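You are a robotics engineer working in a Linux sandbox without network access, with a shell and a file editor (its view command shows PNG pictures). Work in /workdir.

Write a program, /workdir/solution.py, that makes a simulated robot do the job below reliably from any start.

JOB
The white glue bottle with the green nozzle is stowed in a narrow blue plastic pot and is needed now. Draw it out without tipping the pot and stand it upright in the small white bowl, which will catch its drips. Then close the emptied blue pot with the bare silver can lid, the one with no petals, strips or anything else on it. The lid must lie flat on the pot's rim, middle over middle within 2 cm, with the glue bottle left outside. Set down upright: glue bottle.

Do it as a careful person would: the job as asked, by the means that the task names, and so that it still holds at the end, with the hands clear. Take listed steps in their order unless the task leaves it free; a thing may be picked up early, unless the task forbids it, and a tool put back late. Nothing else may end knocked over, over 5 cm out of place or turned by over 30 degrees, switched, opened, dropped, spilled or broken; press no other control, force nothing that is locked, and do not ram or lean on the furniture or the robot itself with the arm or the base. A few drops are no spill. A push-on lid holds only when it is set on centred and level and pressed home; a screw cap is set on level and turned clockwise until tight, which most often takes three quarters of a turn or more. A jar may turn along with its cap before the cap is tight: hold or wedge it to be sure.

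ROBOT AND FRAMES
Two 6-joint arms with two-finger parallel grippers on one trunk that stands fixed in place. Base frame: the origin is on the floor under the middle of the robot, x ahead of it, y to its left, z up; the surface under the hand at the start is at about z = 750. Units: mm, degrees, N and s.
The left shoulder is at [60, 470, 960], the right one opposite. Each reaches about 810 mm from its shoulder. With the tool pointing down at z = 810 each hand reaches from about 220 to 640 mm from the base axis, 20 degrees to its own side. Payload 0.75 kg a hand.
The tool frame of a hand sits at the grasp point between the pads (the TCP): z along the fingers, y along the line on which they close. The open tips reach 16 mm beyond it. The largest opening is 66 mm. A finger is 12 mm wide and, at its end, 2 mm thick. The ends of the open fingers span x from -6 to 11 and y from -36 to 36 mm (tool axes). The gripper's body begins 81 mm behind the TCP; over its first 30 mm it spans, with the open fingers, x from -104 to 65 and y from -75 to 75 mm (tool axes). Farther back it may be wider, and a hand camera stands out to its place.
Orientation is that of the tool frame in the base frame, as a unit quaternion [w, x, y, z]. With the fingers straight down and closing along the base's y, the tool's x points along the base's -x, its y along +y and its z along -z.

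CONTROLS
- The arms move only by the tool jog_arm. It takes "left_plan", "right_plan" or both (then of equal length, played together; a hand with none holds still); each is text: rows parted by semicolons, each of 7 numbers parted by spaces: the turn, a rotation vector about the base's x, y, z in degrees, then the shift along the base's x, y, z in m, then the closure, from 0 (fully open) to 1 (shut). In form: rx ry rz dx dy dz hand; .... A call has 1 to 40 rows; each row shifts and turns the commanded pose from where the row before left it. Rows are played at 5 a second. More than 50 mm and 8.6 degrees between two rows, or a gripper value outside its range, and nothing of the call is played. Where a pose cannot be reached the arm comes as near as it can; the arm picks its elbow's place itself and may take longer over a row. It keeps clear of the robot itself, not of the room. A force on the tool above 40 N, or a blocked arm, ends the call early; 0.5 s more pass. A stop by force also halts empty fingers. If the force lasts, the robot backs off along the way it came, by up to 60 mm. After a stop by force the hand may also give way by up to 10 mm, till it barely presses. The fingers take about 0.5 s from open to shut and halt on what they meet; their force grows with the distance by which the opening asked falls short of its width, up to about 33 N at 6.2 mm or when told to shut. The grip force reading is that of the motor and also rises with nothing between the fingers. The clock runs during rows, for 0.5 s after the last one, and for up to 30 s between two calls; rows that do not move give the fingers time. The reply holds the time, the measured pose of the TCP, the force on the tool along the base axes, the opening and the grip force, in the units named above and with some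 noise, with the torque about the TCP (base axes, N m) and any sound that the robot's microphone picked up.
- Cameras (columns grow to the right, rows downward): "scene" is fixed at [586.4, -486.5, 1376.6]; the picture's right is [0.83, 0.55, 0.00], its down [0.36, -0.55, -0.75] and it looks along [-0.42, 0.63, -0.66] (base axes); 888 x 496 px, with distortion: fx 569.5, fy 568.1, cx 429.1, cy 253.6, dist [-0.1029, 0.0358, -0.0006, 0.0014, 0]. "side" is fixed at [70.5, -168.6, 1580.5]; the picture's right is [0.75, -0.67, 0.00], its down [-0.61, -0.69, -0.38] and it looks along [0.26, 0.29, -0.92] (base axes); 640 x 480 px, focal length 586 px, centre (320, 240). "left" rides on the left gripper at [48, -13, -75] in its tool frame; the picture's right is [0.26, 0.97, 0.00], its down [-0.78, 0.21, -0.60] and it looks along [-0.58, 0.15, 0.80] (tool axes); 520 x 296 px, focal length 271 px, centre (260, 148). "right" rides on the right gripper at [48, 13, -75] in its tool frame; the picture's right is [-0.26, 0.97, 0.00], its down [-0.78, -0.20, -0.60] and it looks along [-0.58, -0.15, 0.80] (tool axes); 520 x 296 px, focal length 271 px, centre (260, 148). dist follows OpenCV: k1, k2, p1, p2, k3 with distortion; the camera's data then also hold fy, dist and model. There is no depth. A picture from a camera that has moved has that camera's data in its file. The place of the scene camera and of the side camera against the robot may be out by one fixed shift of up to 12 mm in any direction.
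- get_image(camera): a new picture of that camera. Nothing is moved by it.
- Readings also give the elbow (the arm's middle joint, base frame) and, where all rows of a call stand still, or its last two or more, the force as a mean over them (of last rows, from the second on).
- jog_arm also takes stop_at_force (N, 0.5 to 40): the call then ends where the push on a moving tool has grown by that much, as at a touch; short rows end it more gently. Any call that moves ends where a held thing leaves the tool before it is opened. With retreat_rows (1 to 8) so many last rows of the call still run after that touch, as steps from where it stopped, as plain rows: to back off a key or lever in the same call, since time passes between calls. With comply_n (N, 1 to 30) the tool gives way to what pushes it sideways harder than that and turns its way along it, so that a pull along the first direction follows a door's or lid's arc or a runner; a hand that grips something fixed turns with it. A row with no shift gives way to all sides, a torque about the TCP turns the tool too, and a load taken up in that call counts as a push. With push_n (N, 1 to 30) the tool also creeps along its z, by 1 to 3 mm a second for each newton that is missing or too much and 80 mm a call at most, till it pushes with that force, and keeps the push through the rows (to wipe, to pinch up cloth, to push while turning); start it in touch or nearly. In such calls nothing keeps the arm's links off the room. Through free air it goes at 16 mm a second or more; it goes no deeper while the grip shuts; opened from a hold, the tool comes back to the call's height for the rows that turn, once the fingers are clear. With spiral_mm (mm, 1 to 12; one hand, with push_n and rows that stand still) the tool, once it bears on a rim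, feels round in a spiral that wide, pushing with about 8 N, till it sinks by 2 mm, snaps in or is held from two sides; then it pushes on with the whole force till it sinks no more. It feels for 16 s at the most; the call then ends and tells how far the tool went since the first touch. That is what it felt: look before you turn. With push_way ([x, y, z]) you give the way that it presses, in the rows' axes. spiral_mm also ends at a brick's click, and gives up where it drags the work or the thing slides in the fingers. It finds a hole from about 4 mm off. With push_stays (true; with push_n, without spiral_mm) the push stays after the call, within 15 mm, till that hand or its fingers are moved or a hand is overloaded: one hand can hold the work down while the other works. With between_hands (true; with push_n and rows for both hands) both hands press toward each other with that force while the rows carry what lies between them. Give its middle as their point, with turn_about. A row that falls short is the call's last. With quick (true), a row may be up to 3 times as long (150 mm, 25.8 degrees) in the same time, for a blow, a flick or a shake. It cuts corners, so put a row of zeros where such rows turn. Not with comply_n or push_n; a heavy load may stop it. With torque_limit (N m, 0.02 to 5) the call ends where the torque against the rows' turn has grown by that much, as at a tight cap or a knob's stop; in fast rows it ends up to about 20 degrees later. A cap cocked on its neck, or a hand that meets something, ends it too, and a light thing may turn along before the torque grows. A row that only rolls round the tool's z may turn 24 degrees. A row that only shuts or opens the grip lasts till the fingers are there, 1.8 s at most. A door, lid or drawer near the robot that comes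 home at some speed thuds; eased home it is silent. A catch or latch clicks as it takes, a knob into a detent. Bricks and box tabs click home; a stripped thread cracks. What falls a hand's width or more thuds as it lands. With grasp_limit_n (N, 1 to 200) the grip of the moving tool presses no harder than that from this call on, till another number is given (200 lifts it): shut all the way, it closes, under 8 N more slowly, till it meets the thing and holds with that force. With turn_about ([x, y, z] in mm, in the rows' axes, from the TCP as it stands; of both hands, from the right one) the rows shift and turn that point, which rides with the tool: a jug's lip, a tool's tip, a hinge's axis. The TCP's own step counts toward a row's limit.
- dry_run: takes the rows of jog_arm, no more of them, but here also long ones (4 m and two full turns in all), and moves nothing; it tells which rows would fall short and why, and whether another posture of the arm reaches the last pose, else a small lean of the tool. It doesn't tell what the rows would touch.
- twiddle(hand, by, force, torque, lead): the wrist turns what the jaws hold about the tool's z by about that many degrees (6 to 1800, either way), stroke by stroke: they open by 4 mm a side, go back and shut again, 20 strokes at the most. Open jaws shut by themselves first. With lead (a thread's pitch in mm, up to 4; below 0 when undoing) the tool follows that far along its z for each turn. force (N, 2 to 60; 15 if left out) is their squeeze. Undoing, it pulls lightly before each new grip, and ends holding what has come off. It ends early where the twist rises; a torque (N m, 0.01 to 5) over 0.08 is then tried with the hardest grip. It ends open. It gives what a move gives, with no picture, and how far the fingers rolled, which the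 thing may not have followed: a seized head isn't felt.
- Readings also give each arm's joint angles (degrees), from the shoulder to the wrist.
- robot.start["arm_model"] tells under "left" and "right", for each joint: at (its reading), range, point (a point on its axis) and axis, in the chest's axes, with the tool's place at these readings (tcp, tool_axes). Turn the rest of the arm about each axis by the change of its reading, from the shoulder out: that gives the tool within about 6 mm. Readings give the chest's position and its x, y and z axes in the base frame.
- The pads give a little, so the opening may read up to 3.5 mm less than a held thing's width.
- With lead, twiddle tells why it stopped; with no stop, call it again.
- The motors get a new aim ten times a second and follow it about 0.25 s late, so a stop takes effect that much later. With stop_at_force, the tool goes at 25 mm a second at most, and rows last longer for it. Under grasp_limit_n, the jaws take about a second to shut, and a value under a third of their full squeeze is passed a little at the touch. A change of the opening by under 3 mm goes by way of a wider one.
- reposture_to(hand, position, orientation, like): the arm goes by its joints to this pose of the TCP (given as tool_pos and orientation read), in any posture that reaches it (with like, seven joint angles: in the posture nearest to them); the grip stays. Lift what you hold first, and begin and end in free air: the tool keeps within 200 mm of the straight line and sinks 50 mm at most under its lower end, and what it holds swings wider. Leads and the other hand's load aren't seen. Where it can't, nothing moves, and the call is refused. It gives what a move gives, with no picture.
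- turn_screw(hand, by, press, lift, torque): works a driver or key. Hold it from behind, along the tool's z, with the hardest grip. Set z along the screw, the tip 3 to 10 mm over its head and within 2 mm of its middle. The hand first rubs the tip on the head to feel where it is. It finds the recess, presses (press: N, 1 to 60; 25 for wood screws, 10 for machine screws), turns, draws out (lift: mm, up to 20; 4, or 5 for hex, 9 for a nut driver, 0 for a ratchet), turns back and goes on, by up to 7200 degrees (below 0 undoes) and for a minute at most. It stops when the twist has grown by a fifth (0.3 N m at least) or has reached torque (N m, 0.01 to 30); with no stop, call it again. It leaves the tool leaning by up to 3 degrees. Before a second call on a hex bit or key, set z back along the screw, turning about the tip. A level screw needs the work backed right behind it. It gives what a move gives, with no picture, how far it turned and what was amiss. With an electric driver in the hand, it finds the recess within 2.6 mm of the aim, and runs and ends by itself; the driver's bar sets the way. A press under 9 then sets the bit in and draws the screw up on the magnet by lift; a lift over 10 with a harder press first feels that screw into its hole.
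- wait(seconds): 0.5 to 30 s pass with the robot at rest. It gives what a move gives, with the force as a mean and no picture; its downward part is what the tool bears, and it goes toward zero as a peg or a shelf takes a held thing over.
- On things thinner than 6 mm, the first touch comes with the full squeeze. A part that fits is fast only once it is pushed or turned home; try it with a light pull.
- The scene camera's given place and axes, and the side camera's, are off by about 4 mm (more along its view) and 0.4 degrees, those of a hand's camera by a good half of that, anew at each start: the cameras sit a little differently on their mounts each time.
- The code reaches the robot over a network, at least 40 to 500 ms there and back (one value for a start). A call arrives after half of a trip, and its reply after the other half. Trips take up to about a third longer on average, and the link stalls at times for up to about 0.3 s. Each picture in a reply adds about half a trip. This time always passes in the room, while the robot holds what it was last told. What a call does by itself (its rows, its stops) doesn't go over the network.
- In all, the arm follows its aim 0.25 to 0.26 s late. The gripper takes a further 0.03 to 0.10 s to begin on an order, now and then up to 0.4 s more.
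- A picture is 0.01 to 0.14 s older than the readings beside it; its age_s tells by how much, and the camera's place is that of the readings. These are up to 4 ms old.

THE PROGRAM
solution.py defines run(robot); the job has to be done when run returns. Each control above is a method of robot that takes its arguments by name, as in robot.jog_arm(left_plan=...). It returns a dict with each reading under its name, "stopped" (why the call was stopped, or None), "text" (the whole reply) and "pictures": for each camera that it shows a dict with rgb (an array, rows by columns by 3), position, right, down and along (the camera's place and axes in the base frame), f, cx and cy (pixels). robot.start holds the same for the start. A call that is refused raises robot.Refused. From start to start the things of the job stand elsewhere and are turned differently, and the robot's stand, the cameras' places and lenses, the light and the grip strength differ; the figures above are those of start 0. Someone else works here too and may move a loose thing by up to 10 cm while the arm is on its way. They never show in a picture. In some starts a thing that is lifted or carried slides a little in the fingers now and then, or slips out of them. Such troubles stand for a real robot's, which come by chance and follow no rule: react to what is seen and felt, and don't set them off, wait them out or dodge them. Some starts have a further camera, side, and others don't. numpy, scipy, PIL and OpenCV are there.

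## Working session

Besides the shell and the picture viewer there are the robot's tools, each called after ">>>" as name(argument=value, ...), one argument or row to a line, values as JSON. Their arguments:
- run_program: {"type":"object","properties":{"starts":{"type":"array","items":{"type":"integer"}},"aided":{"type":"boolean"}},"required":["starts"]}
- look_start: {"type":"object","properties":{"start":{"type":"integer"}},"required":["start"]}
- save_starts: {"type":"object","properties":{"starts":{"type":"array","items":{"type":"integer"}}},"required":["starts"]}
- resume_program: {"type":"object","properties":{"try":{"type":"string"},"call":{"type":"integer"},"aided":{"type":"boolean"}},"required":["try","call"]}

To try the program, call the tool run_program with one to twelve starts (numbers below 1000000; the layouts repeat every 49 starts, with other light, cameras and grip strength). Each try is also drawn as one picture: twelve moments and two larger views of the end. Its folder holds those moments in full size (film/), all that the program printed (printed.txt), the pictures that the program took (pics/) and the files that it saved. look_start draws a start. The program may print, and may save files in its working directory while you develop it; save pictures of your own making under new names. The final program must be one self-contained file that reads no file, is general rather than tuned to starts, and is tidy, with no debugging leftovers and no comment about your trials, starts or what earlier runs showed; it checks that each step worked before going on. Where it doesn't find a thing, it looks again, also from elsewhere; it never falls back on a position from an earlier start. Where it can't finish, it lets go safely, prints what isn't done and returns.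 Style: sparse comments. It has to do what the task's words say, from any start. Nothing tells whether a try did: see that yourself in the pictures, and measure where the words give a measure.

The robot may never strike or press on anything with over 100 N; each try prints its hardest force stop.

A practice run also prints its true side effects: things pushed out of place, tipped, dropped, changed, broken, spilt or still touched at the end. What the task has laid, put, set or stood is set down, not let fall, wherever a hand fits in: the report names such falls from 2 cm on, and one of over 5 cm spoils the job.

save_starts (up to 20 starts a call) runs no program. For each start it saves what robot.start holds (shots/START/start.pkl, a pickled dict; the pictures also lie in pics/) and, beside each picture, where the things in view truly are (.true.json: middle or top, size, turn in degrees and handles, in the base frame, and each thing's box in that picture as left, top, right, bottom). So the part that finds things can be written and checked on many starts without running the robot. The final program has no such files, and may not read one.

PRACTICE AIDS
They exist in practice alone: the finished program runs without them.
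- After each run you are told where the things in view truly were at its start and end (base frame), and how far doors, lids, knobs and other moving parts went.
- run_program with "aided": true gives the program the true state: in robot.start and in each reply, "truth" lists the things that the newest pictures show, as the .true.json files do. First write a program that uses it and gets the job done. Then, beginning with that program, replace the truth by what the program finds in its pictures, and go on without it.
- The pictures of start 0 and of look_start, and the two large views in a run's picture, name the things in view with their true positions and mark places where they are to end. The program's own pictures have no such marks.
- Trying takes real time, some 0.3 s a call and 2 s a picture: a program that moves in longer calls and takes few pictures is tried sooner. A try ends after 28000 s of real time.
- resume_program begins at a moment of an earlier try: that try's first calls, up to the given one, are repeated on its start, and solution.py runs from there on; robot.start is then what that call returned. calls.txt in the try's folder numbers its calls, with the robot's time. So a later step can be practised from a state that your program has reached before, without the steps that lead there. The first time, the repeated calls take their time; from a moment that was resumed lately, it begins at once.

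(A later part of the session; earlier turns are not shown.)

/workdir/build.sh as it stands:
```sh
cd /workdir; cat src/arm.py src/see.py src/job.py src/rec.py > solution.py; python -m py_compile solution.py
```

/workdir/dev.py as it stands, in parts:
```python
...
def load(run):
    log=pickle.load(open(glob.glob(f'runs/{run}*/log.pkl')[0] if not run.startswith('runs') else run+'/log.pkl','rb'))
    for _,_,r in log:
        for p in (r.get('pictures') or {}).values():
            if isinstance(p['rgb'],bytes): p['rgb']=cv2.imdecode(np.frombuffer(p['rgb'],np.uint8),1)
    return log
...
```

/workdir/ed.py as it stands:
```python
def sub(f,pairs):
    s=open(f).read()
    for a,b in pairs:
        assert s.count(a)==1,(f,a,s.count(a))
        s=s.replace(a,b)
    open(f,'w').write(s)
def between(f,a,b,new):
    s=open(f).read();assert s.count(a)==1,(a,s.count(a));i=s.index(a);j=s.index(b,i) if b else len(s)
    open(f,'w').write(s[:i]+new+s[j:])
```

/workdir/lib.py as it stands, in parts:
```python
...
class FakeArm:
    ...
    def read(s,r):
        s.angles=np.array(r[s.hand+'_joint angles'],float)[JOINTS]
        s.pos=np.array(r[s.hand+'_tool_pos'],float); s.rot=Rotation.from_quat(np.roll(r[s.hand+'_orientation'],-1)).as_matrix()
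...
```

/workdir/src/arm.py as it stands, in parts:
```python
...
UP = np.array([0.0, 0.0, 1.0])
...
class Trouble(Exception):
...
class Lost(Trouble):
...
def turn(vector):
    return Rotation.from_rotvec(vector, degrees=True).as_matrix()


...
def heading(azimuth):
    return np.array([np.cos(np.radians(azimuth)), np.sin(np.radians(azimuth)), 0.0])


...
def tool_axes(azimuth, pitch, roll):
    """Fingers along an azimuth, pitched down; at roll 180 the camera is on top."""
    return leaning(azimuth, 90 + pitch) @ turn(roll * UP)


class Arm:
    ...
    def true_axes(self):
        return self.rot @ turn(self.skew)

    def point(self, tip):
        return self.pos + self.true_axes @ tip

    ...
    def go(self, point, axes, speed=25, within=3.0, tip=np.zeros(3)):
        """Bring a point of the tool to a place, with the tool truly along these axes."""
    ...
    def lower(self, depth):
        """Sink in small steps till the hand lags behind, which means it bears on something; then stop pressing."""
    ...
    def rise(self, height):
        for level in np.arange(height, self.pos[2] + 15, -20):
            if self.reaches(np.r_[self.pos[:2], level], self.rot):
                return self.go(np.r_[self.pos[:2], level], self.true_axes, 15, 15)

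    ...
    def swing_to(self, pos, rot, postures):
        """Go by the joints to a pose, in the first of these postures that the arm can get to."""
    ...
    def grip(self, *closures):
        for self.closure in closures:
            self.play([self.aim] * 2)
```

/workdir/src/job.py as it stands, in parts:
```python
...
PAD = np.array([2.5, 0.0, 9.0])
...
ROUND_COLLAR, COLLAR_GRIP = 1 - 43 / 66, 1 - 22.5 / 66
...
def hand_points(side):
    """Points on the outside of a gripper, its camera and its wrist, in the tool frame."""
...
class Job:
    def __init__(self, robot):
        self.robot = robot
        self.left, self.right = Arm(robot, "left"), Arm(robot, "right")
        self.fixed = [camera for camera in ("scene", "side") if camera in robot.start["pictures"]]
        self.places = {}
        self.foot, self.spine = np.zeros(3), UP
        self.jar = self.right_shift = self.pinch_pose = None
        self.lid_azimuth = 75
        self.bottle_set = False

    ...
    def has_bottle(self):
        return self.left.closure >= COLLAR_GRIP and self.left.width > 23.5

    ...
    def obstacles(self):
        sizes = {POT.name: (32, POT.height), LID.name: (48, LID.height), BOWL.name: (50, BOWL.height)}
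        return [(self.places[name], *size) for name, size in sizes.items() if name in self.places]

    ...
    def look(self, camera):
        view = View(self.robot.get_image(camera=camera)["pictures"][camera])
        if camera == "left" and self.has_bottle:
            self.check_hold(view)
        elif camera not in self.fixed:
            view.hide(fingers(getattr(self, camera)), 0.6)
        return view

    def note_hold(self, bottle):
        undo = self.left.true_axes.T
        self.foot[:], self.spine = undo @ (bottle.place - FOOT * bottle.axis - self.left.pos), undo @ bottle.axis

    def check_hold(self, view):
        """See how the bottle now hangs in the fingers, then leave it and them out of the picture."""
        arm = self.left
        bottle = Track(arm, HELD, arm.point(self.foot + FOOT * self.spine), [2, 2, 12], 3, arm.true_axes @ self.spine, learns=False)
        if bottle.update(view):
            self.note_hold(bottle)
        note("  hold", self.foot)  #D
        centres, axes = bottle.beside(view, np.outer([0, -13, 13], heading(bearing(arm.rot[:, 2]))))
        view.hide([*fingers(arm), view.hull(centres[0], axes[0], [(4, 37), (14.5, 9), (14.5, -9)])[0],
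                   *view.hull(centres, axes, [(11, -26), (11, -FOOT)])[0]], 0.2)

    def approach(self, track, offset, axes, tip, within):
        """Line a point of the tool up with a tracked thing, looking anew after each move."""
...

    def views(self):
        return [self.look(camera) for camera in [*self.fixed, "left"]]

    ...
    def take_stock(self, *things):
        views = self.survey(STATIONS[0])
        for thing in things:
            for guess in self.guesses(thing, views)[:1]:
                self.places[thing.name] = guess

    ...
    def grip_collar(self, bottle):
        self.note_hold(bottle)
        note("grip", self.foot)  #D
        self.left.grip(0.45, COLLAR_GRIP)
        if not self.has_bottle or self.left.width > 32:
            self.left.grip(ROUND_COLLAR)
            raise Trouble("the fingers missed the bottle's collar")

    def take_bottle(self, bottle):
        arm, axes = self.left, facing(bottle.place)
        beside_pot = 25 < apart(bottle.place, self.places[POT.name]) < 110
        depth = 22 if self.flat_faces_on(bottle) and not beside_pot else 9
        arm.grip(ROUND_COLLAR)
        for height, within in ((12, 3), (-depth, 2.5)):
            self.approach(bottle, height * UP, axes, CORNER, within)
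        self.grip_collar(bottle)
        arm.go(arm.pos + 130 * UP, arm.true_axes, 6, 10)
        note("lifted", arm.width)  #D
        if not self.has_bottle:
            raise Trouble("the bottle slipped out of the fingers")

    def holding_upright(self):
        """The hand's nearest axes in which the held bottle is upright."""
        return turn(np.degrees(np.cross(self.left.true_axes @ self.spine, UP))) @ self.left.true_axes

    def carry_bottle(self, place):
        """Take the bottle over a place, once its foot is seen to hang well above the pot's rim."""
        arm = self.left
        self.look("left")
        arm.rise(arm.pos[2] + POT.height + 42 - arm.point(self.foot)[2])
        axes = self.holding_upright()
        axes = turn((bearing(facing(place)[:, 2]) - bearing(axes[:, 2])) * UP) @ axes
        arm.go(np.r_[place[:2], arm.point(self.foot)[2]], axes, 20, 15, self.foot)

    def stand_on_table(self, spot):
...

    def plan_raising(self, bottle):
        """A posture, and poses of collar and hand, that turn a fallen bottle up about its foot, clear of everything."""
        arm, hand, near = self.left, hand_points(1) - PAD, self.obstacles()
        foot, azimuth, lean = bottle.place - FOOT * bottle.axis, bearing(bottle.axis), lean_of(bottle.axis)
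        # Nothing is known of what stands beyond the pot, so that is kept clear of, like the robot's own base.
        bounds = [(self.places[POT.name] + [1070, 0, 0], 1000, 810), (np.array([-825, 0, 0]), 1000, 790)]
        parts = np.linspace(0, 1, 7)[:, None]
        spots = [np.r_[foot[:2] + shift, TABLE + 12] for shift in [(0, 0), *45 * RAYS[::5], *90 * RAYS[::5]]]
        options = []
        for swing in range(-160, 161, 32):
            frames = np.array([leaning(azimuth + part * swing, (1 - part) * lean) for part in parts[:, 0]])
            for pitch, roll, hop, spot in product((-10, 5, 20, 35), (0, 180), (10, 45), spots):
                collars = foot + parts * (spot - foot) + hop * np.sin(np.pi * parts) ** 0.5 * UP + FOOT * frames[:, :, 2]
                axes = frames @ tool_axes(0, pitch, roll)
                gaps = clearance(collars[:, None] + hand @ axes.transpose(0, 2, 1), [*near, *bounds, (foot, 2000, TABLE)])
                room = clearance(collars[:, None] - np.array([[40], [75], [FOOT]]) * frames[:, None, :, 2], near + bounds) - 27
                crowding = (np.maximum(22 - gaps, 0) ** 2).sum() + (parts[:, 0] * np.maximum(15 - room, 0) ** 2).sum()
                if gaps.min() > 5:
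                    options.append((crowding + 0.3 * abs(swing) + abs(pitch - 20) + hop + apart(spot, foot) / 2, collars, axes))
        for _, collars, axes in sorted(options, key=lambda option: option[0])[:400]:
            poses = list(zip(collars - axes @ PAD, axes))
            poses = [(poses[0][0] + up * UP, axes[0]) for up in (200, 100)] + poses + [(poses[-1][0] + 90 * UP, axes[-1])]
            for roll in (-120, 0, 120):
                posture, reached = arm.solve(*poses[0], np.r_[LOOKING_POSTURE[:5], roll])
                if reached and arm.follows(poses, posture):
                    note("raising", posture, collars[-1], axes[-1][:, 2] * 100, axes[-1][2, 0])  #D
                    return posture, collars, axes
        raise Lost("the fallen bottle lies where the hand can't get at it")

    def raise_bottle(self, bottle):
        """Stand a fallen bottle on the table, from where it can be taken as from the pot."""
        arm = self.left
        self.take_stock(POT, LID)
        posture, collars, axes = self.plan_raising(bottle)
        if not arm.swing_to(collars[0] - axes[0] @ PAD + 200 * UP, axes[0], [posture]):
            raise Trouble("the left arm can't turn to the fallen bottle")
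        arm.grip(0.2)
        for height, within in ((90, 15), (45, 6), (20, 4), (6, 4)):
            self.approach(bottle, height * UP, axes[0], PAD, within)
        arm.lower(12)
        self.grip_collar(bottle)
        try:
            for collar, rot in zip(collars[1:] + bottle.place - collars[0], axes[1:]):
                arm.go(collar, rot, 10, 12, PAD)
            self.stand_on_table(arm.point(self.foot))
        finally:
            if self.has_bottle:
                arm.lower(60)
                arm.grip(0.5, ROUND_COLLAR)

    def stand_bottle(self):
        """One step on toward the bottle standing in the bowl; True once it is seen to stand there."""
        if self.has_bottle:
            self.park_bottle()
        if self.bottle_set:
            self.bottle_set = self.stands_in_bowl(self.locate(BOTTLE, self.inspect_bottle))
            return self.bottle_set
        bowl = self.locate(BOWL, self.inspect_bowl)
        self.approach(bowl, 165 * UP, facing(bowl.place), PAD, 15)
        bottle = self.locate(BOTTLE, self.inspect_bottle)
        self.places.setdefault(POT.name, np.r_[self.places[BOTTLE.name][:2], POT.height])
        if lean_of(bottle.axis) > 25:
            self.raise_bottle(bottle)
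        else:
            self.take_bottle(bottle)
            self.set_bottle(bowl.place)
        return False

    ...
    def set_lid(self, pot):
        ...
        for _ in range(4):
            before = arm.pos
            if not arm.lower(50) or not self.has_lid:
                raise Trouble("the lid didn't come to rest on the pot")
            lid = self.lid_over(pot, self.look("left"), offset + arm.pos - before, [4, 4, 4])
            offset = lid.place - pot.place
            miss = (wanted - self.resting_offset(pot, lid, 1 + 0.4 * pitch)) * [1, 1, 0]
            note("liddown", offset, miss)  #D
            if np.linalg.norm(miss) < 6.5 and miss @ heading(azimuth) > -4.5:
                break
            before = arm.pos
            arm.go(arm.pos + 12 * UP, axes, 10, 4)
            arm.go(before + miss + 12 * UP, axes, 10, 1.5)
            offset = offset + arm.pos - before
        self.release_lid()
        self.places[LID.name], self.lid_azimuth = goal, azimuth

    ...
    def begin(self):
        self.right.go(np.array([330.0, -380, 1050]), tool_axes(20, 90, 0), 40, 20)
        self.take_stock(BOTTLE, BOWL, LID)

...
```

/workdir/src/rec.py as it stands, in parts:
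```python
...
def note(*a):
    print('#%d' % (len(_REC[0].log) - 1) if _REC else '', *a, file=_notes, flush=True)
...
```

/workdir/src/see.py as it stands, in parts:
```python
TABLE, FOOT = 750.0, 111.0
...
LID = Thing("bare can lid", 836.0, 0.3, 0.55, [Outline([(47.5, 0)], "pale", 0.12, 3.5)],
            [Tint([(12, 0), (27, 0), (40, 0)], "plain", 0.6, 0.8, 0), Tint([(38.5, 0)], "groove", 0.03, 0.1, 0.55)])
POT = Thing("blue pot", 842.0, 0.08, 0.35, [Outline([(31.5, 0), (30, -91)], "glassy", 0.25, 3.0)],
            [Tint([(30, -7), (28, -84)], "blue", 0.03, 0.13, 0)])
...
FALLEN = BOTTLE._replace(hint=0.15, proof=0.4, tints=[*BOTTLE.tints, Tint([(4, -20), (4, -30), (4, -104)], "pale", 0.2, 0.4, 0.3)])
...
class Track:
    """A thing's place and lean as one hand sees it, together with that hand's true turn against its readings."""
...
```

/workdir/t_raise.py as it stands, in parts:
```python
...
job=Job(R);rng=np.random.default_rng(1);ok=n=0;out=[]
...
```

View /workdir/v/a.png

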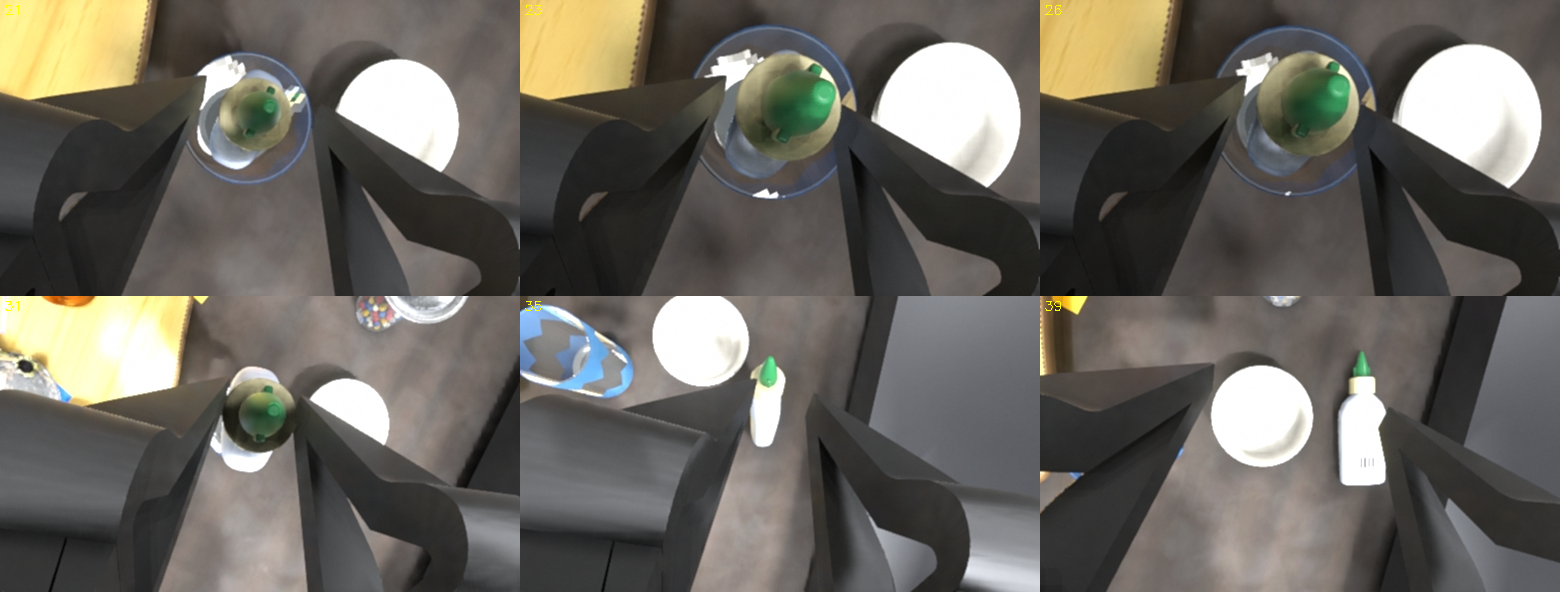

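```bash
cd /workdir && cat > t_slide.py <<'E'
import glob,re,numpy as np
V=lambda s:np.array([float(x) for x in s.strip(' []\n').split()])
rows=[]
for run in sorted(glob.glob('runs/0[123][0-9]_*')):
    try: L=open(run+'/notes.txt').read().split('\n')
    except FileNotFoundError: continue
    seq=None
    for l in L:
        m=re.match(r'#(\d+) +(grip|hold) (\[.*\])',l)
        if m and m[2]=='grip': seq=[V(m[3])];rows.append((run[5:],m[1],seq))
        elif m and seq is not None: seq.append(V(m[3]))
        elif 'left the tool' in l and seq is not None: print('OUT',run,l[:70],len(seq))
d=[]
for run,i,seq in rows:
    if len(seq)<2 or len(seq[0])!=3: continue
    n=np.linalg.norm(seq,axis=1);d.append((n[0],n[1]-n[0],n.max()-n[0],n.max()))
    if n.max()-n[0]>5 or n.max()>110: print(run,i,np.round(n))
d=np.array(d);print(len(d));print(np.percentile(d,[0,10,50,90,100],0).round(1))
E
python t_slide.py; python - <<'E'
from lib import *
import json
from PIL import Image
for i in (26,31):
    p=json.load(open('runs/030_start1006/pics/%03d_left.json'%i));p=p.get('camera',p) if isinstance(p.get('camera'),dict) else p
    print({k:(np.round(v,2).tolist() if isinstance(v,list) else v) for k,v in p.items()})
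E
```

```text
{'position': [480.0, 54.5, 947.3], 'right': [-0.9, -0.42, 0.13], 'down': [-0.41, 0.91, 0.04], 'along': [-0.14, -0.01, -0.99], 'f': 271.3, 'cx': 260.0, 'cy': 148.0, 'age_s': 0.107}
{'position': [480.3, 55.0, 1076.1], 'right': [-0.9, -0.41, 0.13], 'down': [-0.41, 0.91, 0.04], 'along': [-0.14, -0.01, -0.99], 'f': 271.3, 'cx': 260.0, 'cy': 148.0, 'age_s': 0.085}Traceback (most recent call last):
  File "/workdir/t_slide.py", line 10, in <module>
    if m and m[2]=='grip': seq=[V(m[3])];rows.append((run[5:],m[1],seq))
                                ~^^^^^^
  File "/workdir/t_slide.py", line 2, in <lambda>
    V=lambda s:np.array([float(x) for x in s.strip(' []\n').split()])
                         ~~~~~^^^
ValueError: could not convert string to float: '8.1]'
```

```bash
cd /workdir && sed -i 's/(grip|hold) (\\\[\.\*\\\])/(grip|hold) (\\[[^]]*\\])/' t_slide.py && python t_slide.py 2>&1 | tail -30
```

```text
OUT runs/012_start3 #23       STOP 23 stopped in row 32 (left hand): the held thing left t 1
OUT runs/012_start4 #23       STOP 23 stopped in row 28 (left hand): the held thing left t 1
OUT runs/015_start15 #26       STOP 26 stopped in row 34 (left hand): the held thing left t 1
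OUT runs/015_start15 #46       STOP 46 stopped in row 11 (left hand): the held thing left t 1
OUT runs/015_start16 #27       STOP 27 stopped in row 29 (left hand): the held thing left t 1
OUT runs/015_start22 #30       STOP 30 stopped in row 15 (left hand): the held thing left t 1
OUT runs/017_start24 #59       STOP 59 stopped in row 8 (left hand): the held thing left th 12
OUT runs/020_start16 #24       STOP 24 stopped in row 15 (left hand): the held thing left t 1
OUT runs/023_start33 #114       STOP 114 stopped in row 7 (left hand): the held thing left  1
OUT runs/023_start33 #143       STOP 143 stopped in row 7 (left hand): the held thing left  1
017_start15 24 [ 99. 112. 114. 114. 114. 115. 115. 115. 114. 115. 114. 115. 114. 115.
 114. 114. 114. 114. 113. 114. 113. 115. 113. 114. 115. 115. 114. 113.
 136. 136. 136.]
017_start16 18 [100.  95.  95. 100. 105. 109. 109. 110. 109. 109. 109. 108. 109. 109.
 111. 112. 113. 111. 111. 111. 111.]
017_start24 24 [ 98. 100. 100.  99.  99. 101. 102. 104. 105. 107. 103. 103.]
021_start21 24 [103. 122. 123. 125. 124.]
022_start30 118 [116. 115. 115. 115.]
022_start30 173 [116. 111. 111. 112.]
025_start43 43 [117. 115. 115. 116. 116. 115.]
025_start47 70 [114. 113. 114.]
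025_start47 113 [117. 114. 115. 116. 115. 115. 115.]
59
[[ 9.810e+01 -4.600e+00  0.000e+00  9.870e+01]
 [ 1.004e+02 -2.800e+00  0.000e+00  1.016e+02]
 [ 1.027e+02 -1.000e-01  7.000e-01  1.040e+02]
 [ 1.049e+02  2.500e+00  3.500e+00  1.142e+02]
 [ 1.171e+02  1.930e+01  3.680e+01  1.360e+02]]
```

```bash
cd /workdir && python - <<'E'
from ed import *
sub('src/job.py',[
('''        self.places = {}
''','''        self.holder, self.places = self.left, {}
'''),
('return self.left.closure >= COLLAR_GRIP and self.left.width > 23.5','return self.holder.closure >= COLLAR_GRIP and self.holder.width > 23.5'),
('if camera == "left" and self.has_bottle:','if camera == self.holder.hand and self.has_bottle:'),
('''        undo = self.left.true_axes.T
        self.foot[:], self.spine = undo @ (bottle.place - FOOT * bottle.axis - self.left.pos), undo @ bottle.axis
''','''        undo = self.holder.true_axes.T
        self.foot[:], self.spine = undo @ (bottle.place - FOOT * bottle.axis - self.holder.pos), undo @ bottle.axis
'''),
('''out of the picture."""
        arm = self.left
''','''out of the picture."""
        arm = self.holder
'''),
('''        self.left.grip(0.45, COLLAR_GRIP)
        if not self.has_bottle or self.left.width > 32:
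            self.left.grip(ROUND_COLLAR)
''','''        self.holder.grip(0.45, COLLAR_GRIP)
        if not self.has_bottle or self.holder.width > 32:
            self.holder.grip(ROUND_COLLAR)
'''),
('''        arm.go(arm.pos + 130 * UP, arm.true_axes, 6, 10)
        note("lifted", arm.width)  #D
        if not self.has_bottle:
            raise Trouble("the bottle slipped out of the fingers")
''','''        gripped_at, hang = arm.pos, np.linalg.norm(self.foot)
        arm.go(gripped_at + 95 * UP, arm.true_axes, 6, 10)
        note("lifted", arm.width)  #D
        self.look("left")
        if not self.has_bottle:
            raise Trouble("the bottle slipped out of the fingers")
        slide = np.linalg.norm(self.foot) - hang
        if slide > min(12, depth - 3):
            arm.go(gripped_at + (slide + 12) * UP, arm.true_axes, 6, 10)
            self.put_down()
            raise Trouble("the bottle keeps sliding in the fingers")

    def put_down(self):
        self.holder.lower(70)
        self.holder.grip(0.5, ROUND_COLLAR)
'''),
('''        return turn(np.degrees(np.cross(self.left.true_axes @ self.spine, UP))) @ self.left.true_axes
''','''        return turn(np.degrees(np.cross(self.holder.true_axes @ self.spine, UP))) @ self.holder.true_axes
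'''),
('''        """Take the bottle over a place, once its foot is seen to hang well above the pot's rim."""
        arm = self.left
        self.look("left")
''','''        """Take the bottle over a place, with its foot well above the pot's rim."""
        arm = self.left
'''),
('''        arm = self.left
        for height in (40, 18):
            self.look("left")
''','''        arm = self.holder
        for height in (40, 18):
            self.look(arm.hand)
'''),
('''    def plan_raising(self, bottle):
        """A posture, and poses of collar and hand, that turn a fallen bottle up about its foot, clear of everything."""
        arm, hand, near = self.left, hand_points(1) - PAD, self.obstacles()
''','''    def plan_raising(self, arm, bottle):
        """A posture, and poses of collar and hand, that turn a fallen bottle up about its foot, clear of everything."""
        hand, near = hand_points(arm.side) - PAD, self.obstacles()
'''),
('''                    return posture, collars, axes
        raise Lost("the fallen bottle lies where the hand can't get at it")
''','''                    return arm, posture, collars, axes
        return None
'''),
('if np.linalg.norm(miss) < 6.5 and miss @ heading(azimuth) > -4.5:','if np.linalg.norm(miss) < 6.5 and abs(miss @ heading(azimuth)) < 4.5:'),
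('''        self.right.go(np.array([330.0, -380, 1050]), tool_axes(20, 90, 0), 40, 20)
''','''        self.stow(self.right)
'''),
('''    def views(self):
''','''    def stow(self, arm):
        """Take an empty hand up and out of the other's way."""
        arm.rise(1000)
        if not arm.swing_to(np.array([330.0, 380 * arm.side, 1050]), tool_axes(-20 * arm.side, 90, 0), [arm.zero]):
            raise Trouble("the %s arm can't get out of the way" % arm.hand)

    def views(self):
'''),
])
between('src/job.py','    def raise_bottle(self, bottle):','    def stand_bottle(self):','''    def raise_bottle(self, bottle):
        """Stand a fallen bottle on the table, from where it can be taken as from the pot."""
        self.take_stock(POT, LID)
        plan = self.plan_raising(self.left, bottle) or self.plan_raising(self.right, bottle)
        if not plan:
            raise Lost("the fallen bottle lies where no hand can get at it")
        arm, posture, collars, axes = plan
        if arm is self.right:
            self.stow(self.left)
            bottle = Track(arm, FALLEN, bottle.place, [10, 10, 6], [4, 2], bottle.axis)
        if not arm.swing_to(collars[0] - axes[0] @ PAD + 200 * UP, axes[0], [posture]):
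            raise Trouble("the %s arm can't turn to the fallen bottle" % arm.hand)
        self.holder = arm
        try:
            arm.grip(0.2)
            for height, within in ((90, 15), (45, 6), (20, 4), (6, 4)):
                self.approach(bottle, height * UP, axes[0], PAD, within)
            arm.lower(12)
            self.grip_collar(bottle)
            for collar, rot in zip(collars[1:] + bottle.place - collars[0], axes[1:]):
                arm.go(collar, rot, 10, 12, PAD)
            self.stand_on_table(arm.point(self.foot))
        finally:
            if self.has_bottle:
                self.put_down()
            self.holder = self.left
            self.stow(arm)

''')
E
sh build.sh; grep -n "def raise_bottle\|def stand_bottle" src/job.py; cat t_raise.py; cat ed.py
```

```text
344:    def raise_bottle(self, bottle):
372:    def stand_bottle(self):
import pickle,time,sys
exec(''.join(x for f in ('arm','see','job') for x in open(f'src/{f}.py') if '#D' not in x))
np.set_printoptions(precision=0,suppress=True,linewidth=200)
class R: start=pickle.load(open('runs/023_start32/log.pkl','rb'))[0][2]
class B: pass
job=Job(R);rng=np.random.default_rng(1);ok=n=0;out=[]
while n<24:
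    pot=np.array([rng.choice([470,520]),rng.choice([-10,40,90]),842.]);bowl=np.array([rng.uniform(230,380),rng.uniform(-60,240),787])
    if apart(pot,bowl)<130 or apart(bowl,pot+[-90,-200,0])<120: continue
    job.places={POT.name:pot,BOWL.name:bowl,LID.name:pot+[-90,-200,-6]}
    b=B();az=rng.uniform(0,360);b.axis=heading(az);mid=pot+rng.uniform(.2,.8)*(bowl-pot)+rng.uniform(40,130)*b.axis;b.place=np.r_[mid[:2],764]+53*b.axis
    if clearance((b.place-np.outer([-30,0,40,80,100],b.axis))[None],job.obstacles())[0]<22 or b.place[0]>pot[0]+50: continue
    n+=1;t=time.time()
    try: p,c,a=job.plan_raising(b);ok+=1;r='ok'
    except Trouble: r='NO'
    out.append('%s(%d,%d)az%d %.0fs'%(r,*b.place[:2],az,time.time()-t))
print(ok,n,*out)
def sub(f,pairs):
    s=open(f).read()
    for a,b in pairs:
        assert s.count(a)==1,(f,a,s.count(a))
        s=s.replace(a,b)
    open(f,'w').write(s)
def between(f,a,b,new):
    s=open(f).read();assert s.count(a)==1,(a,s.count(a));i=s.index(a);j=s.index(b,i) if b else len(s)
    open(f,'w').write(s[:i]+new+s[j:])
```

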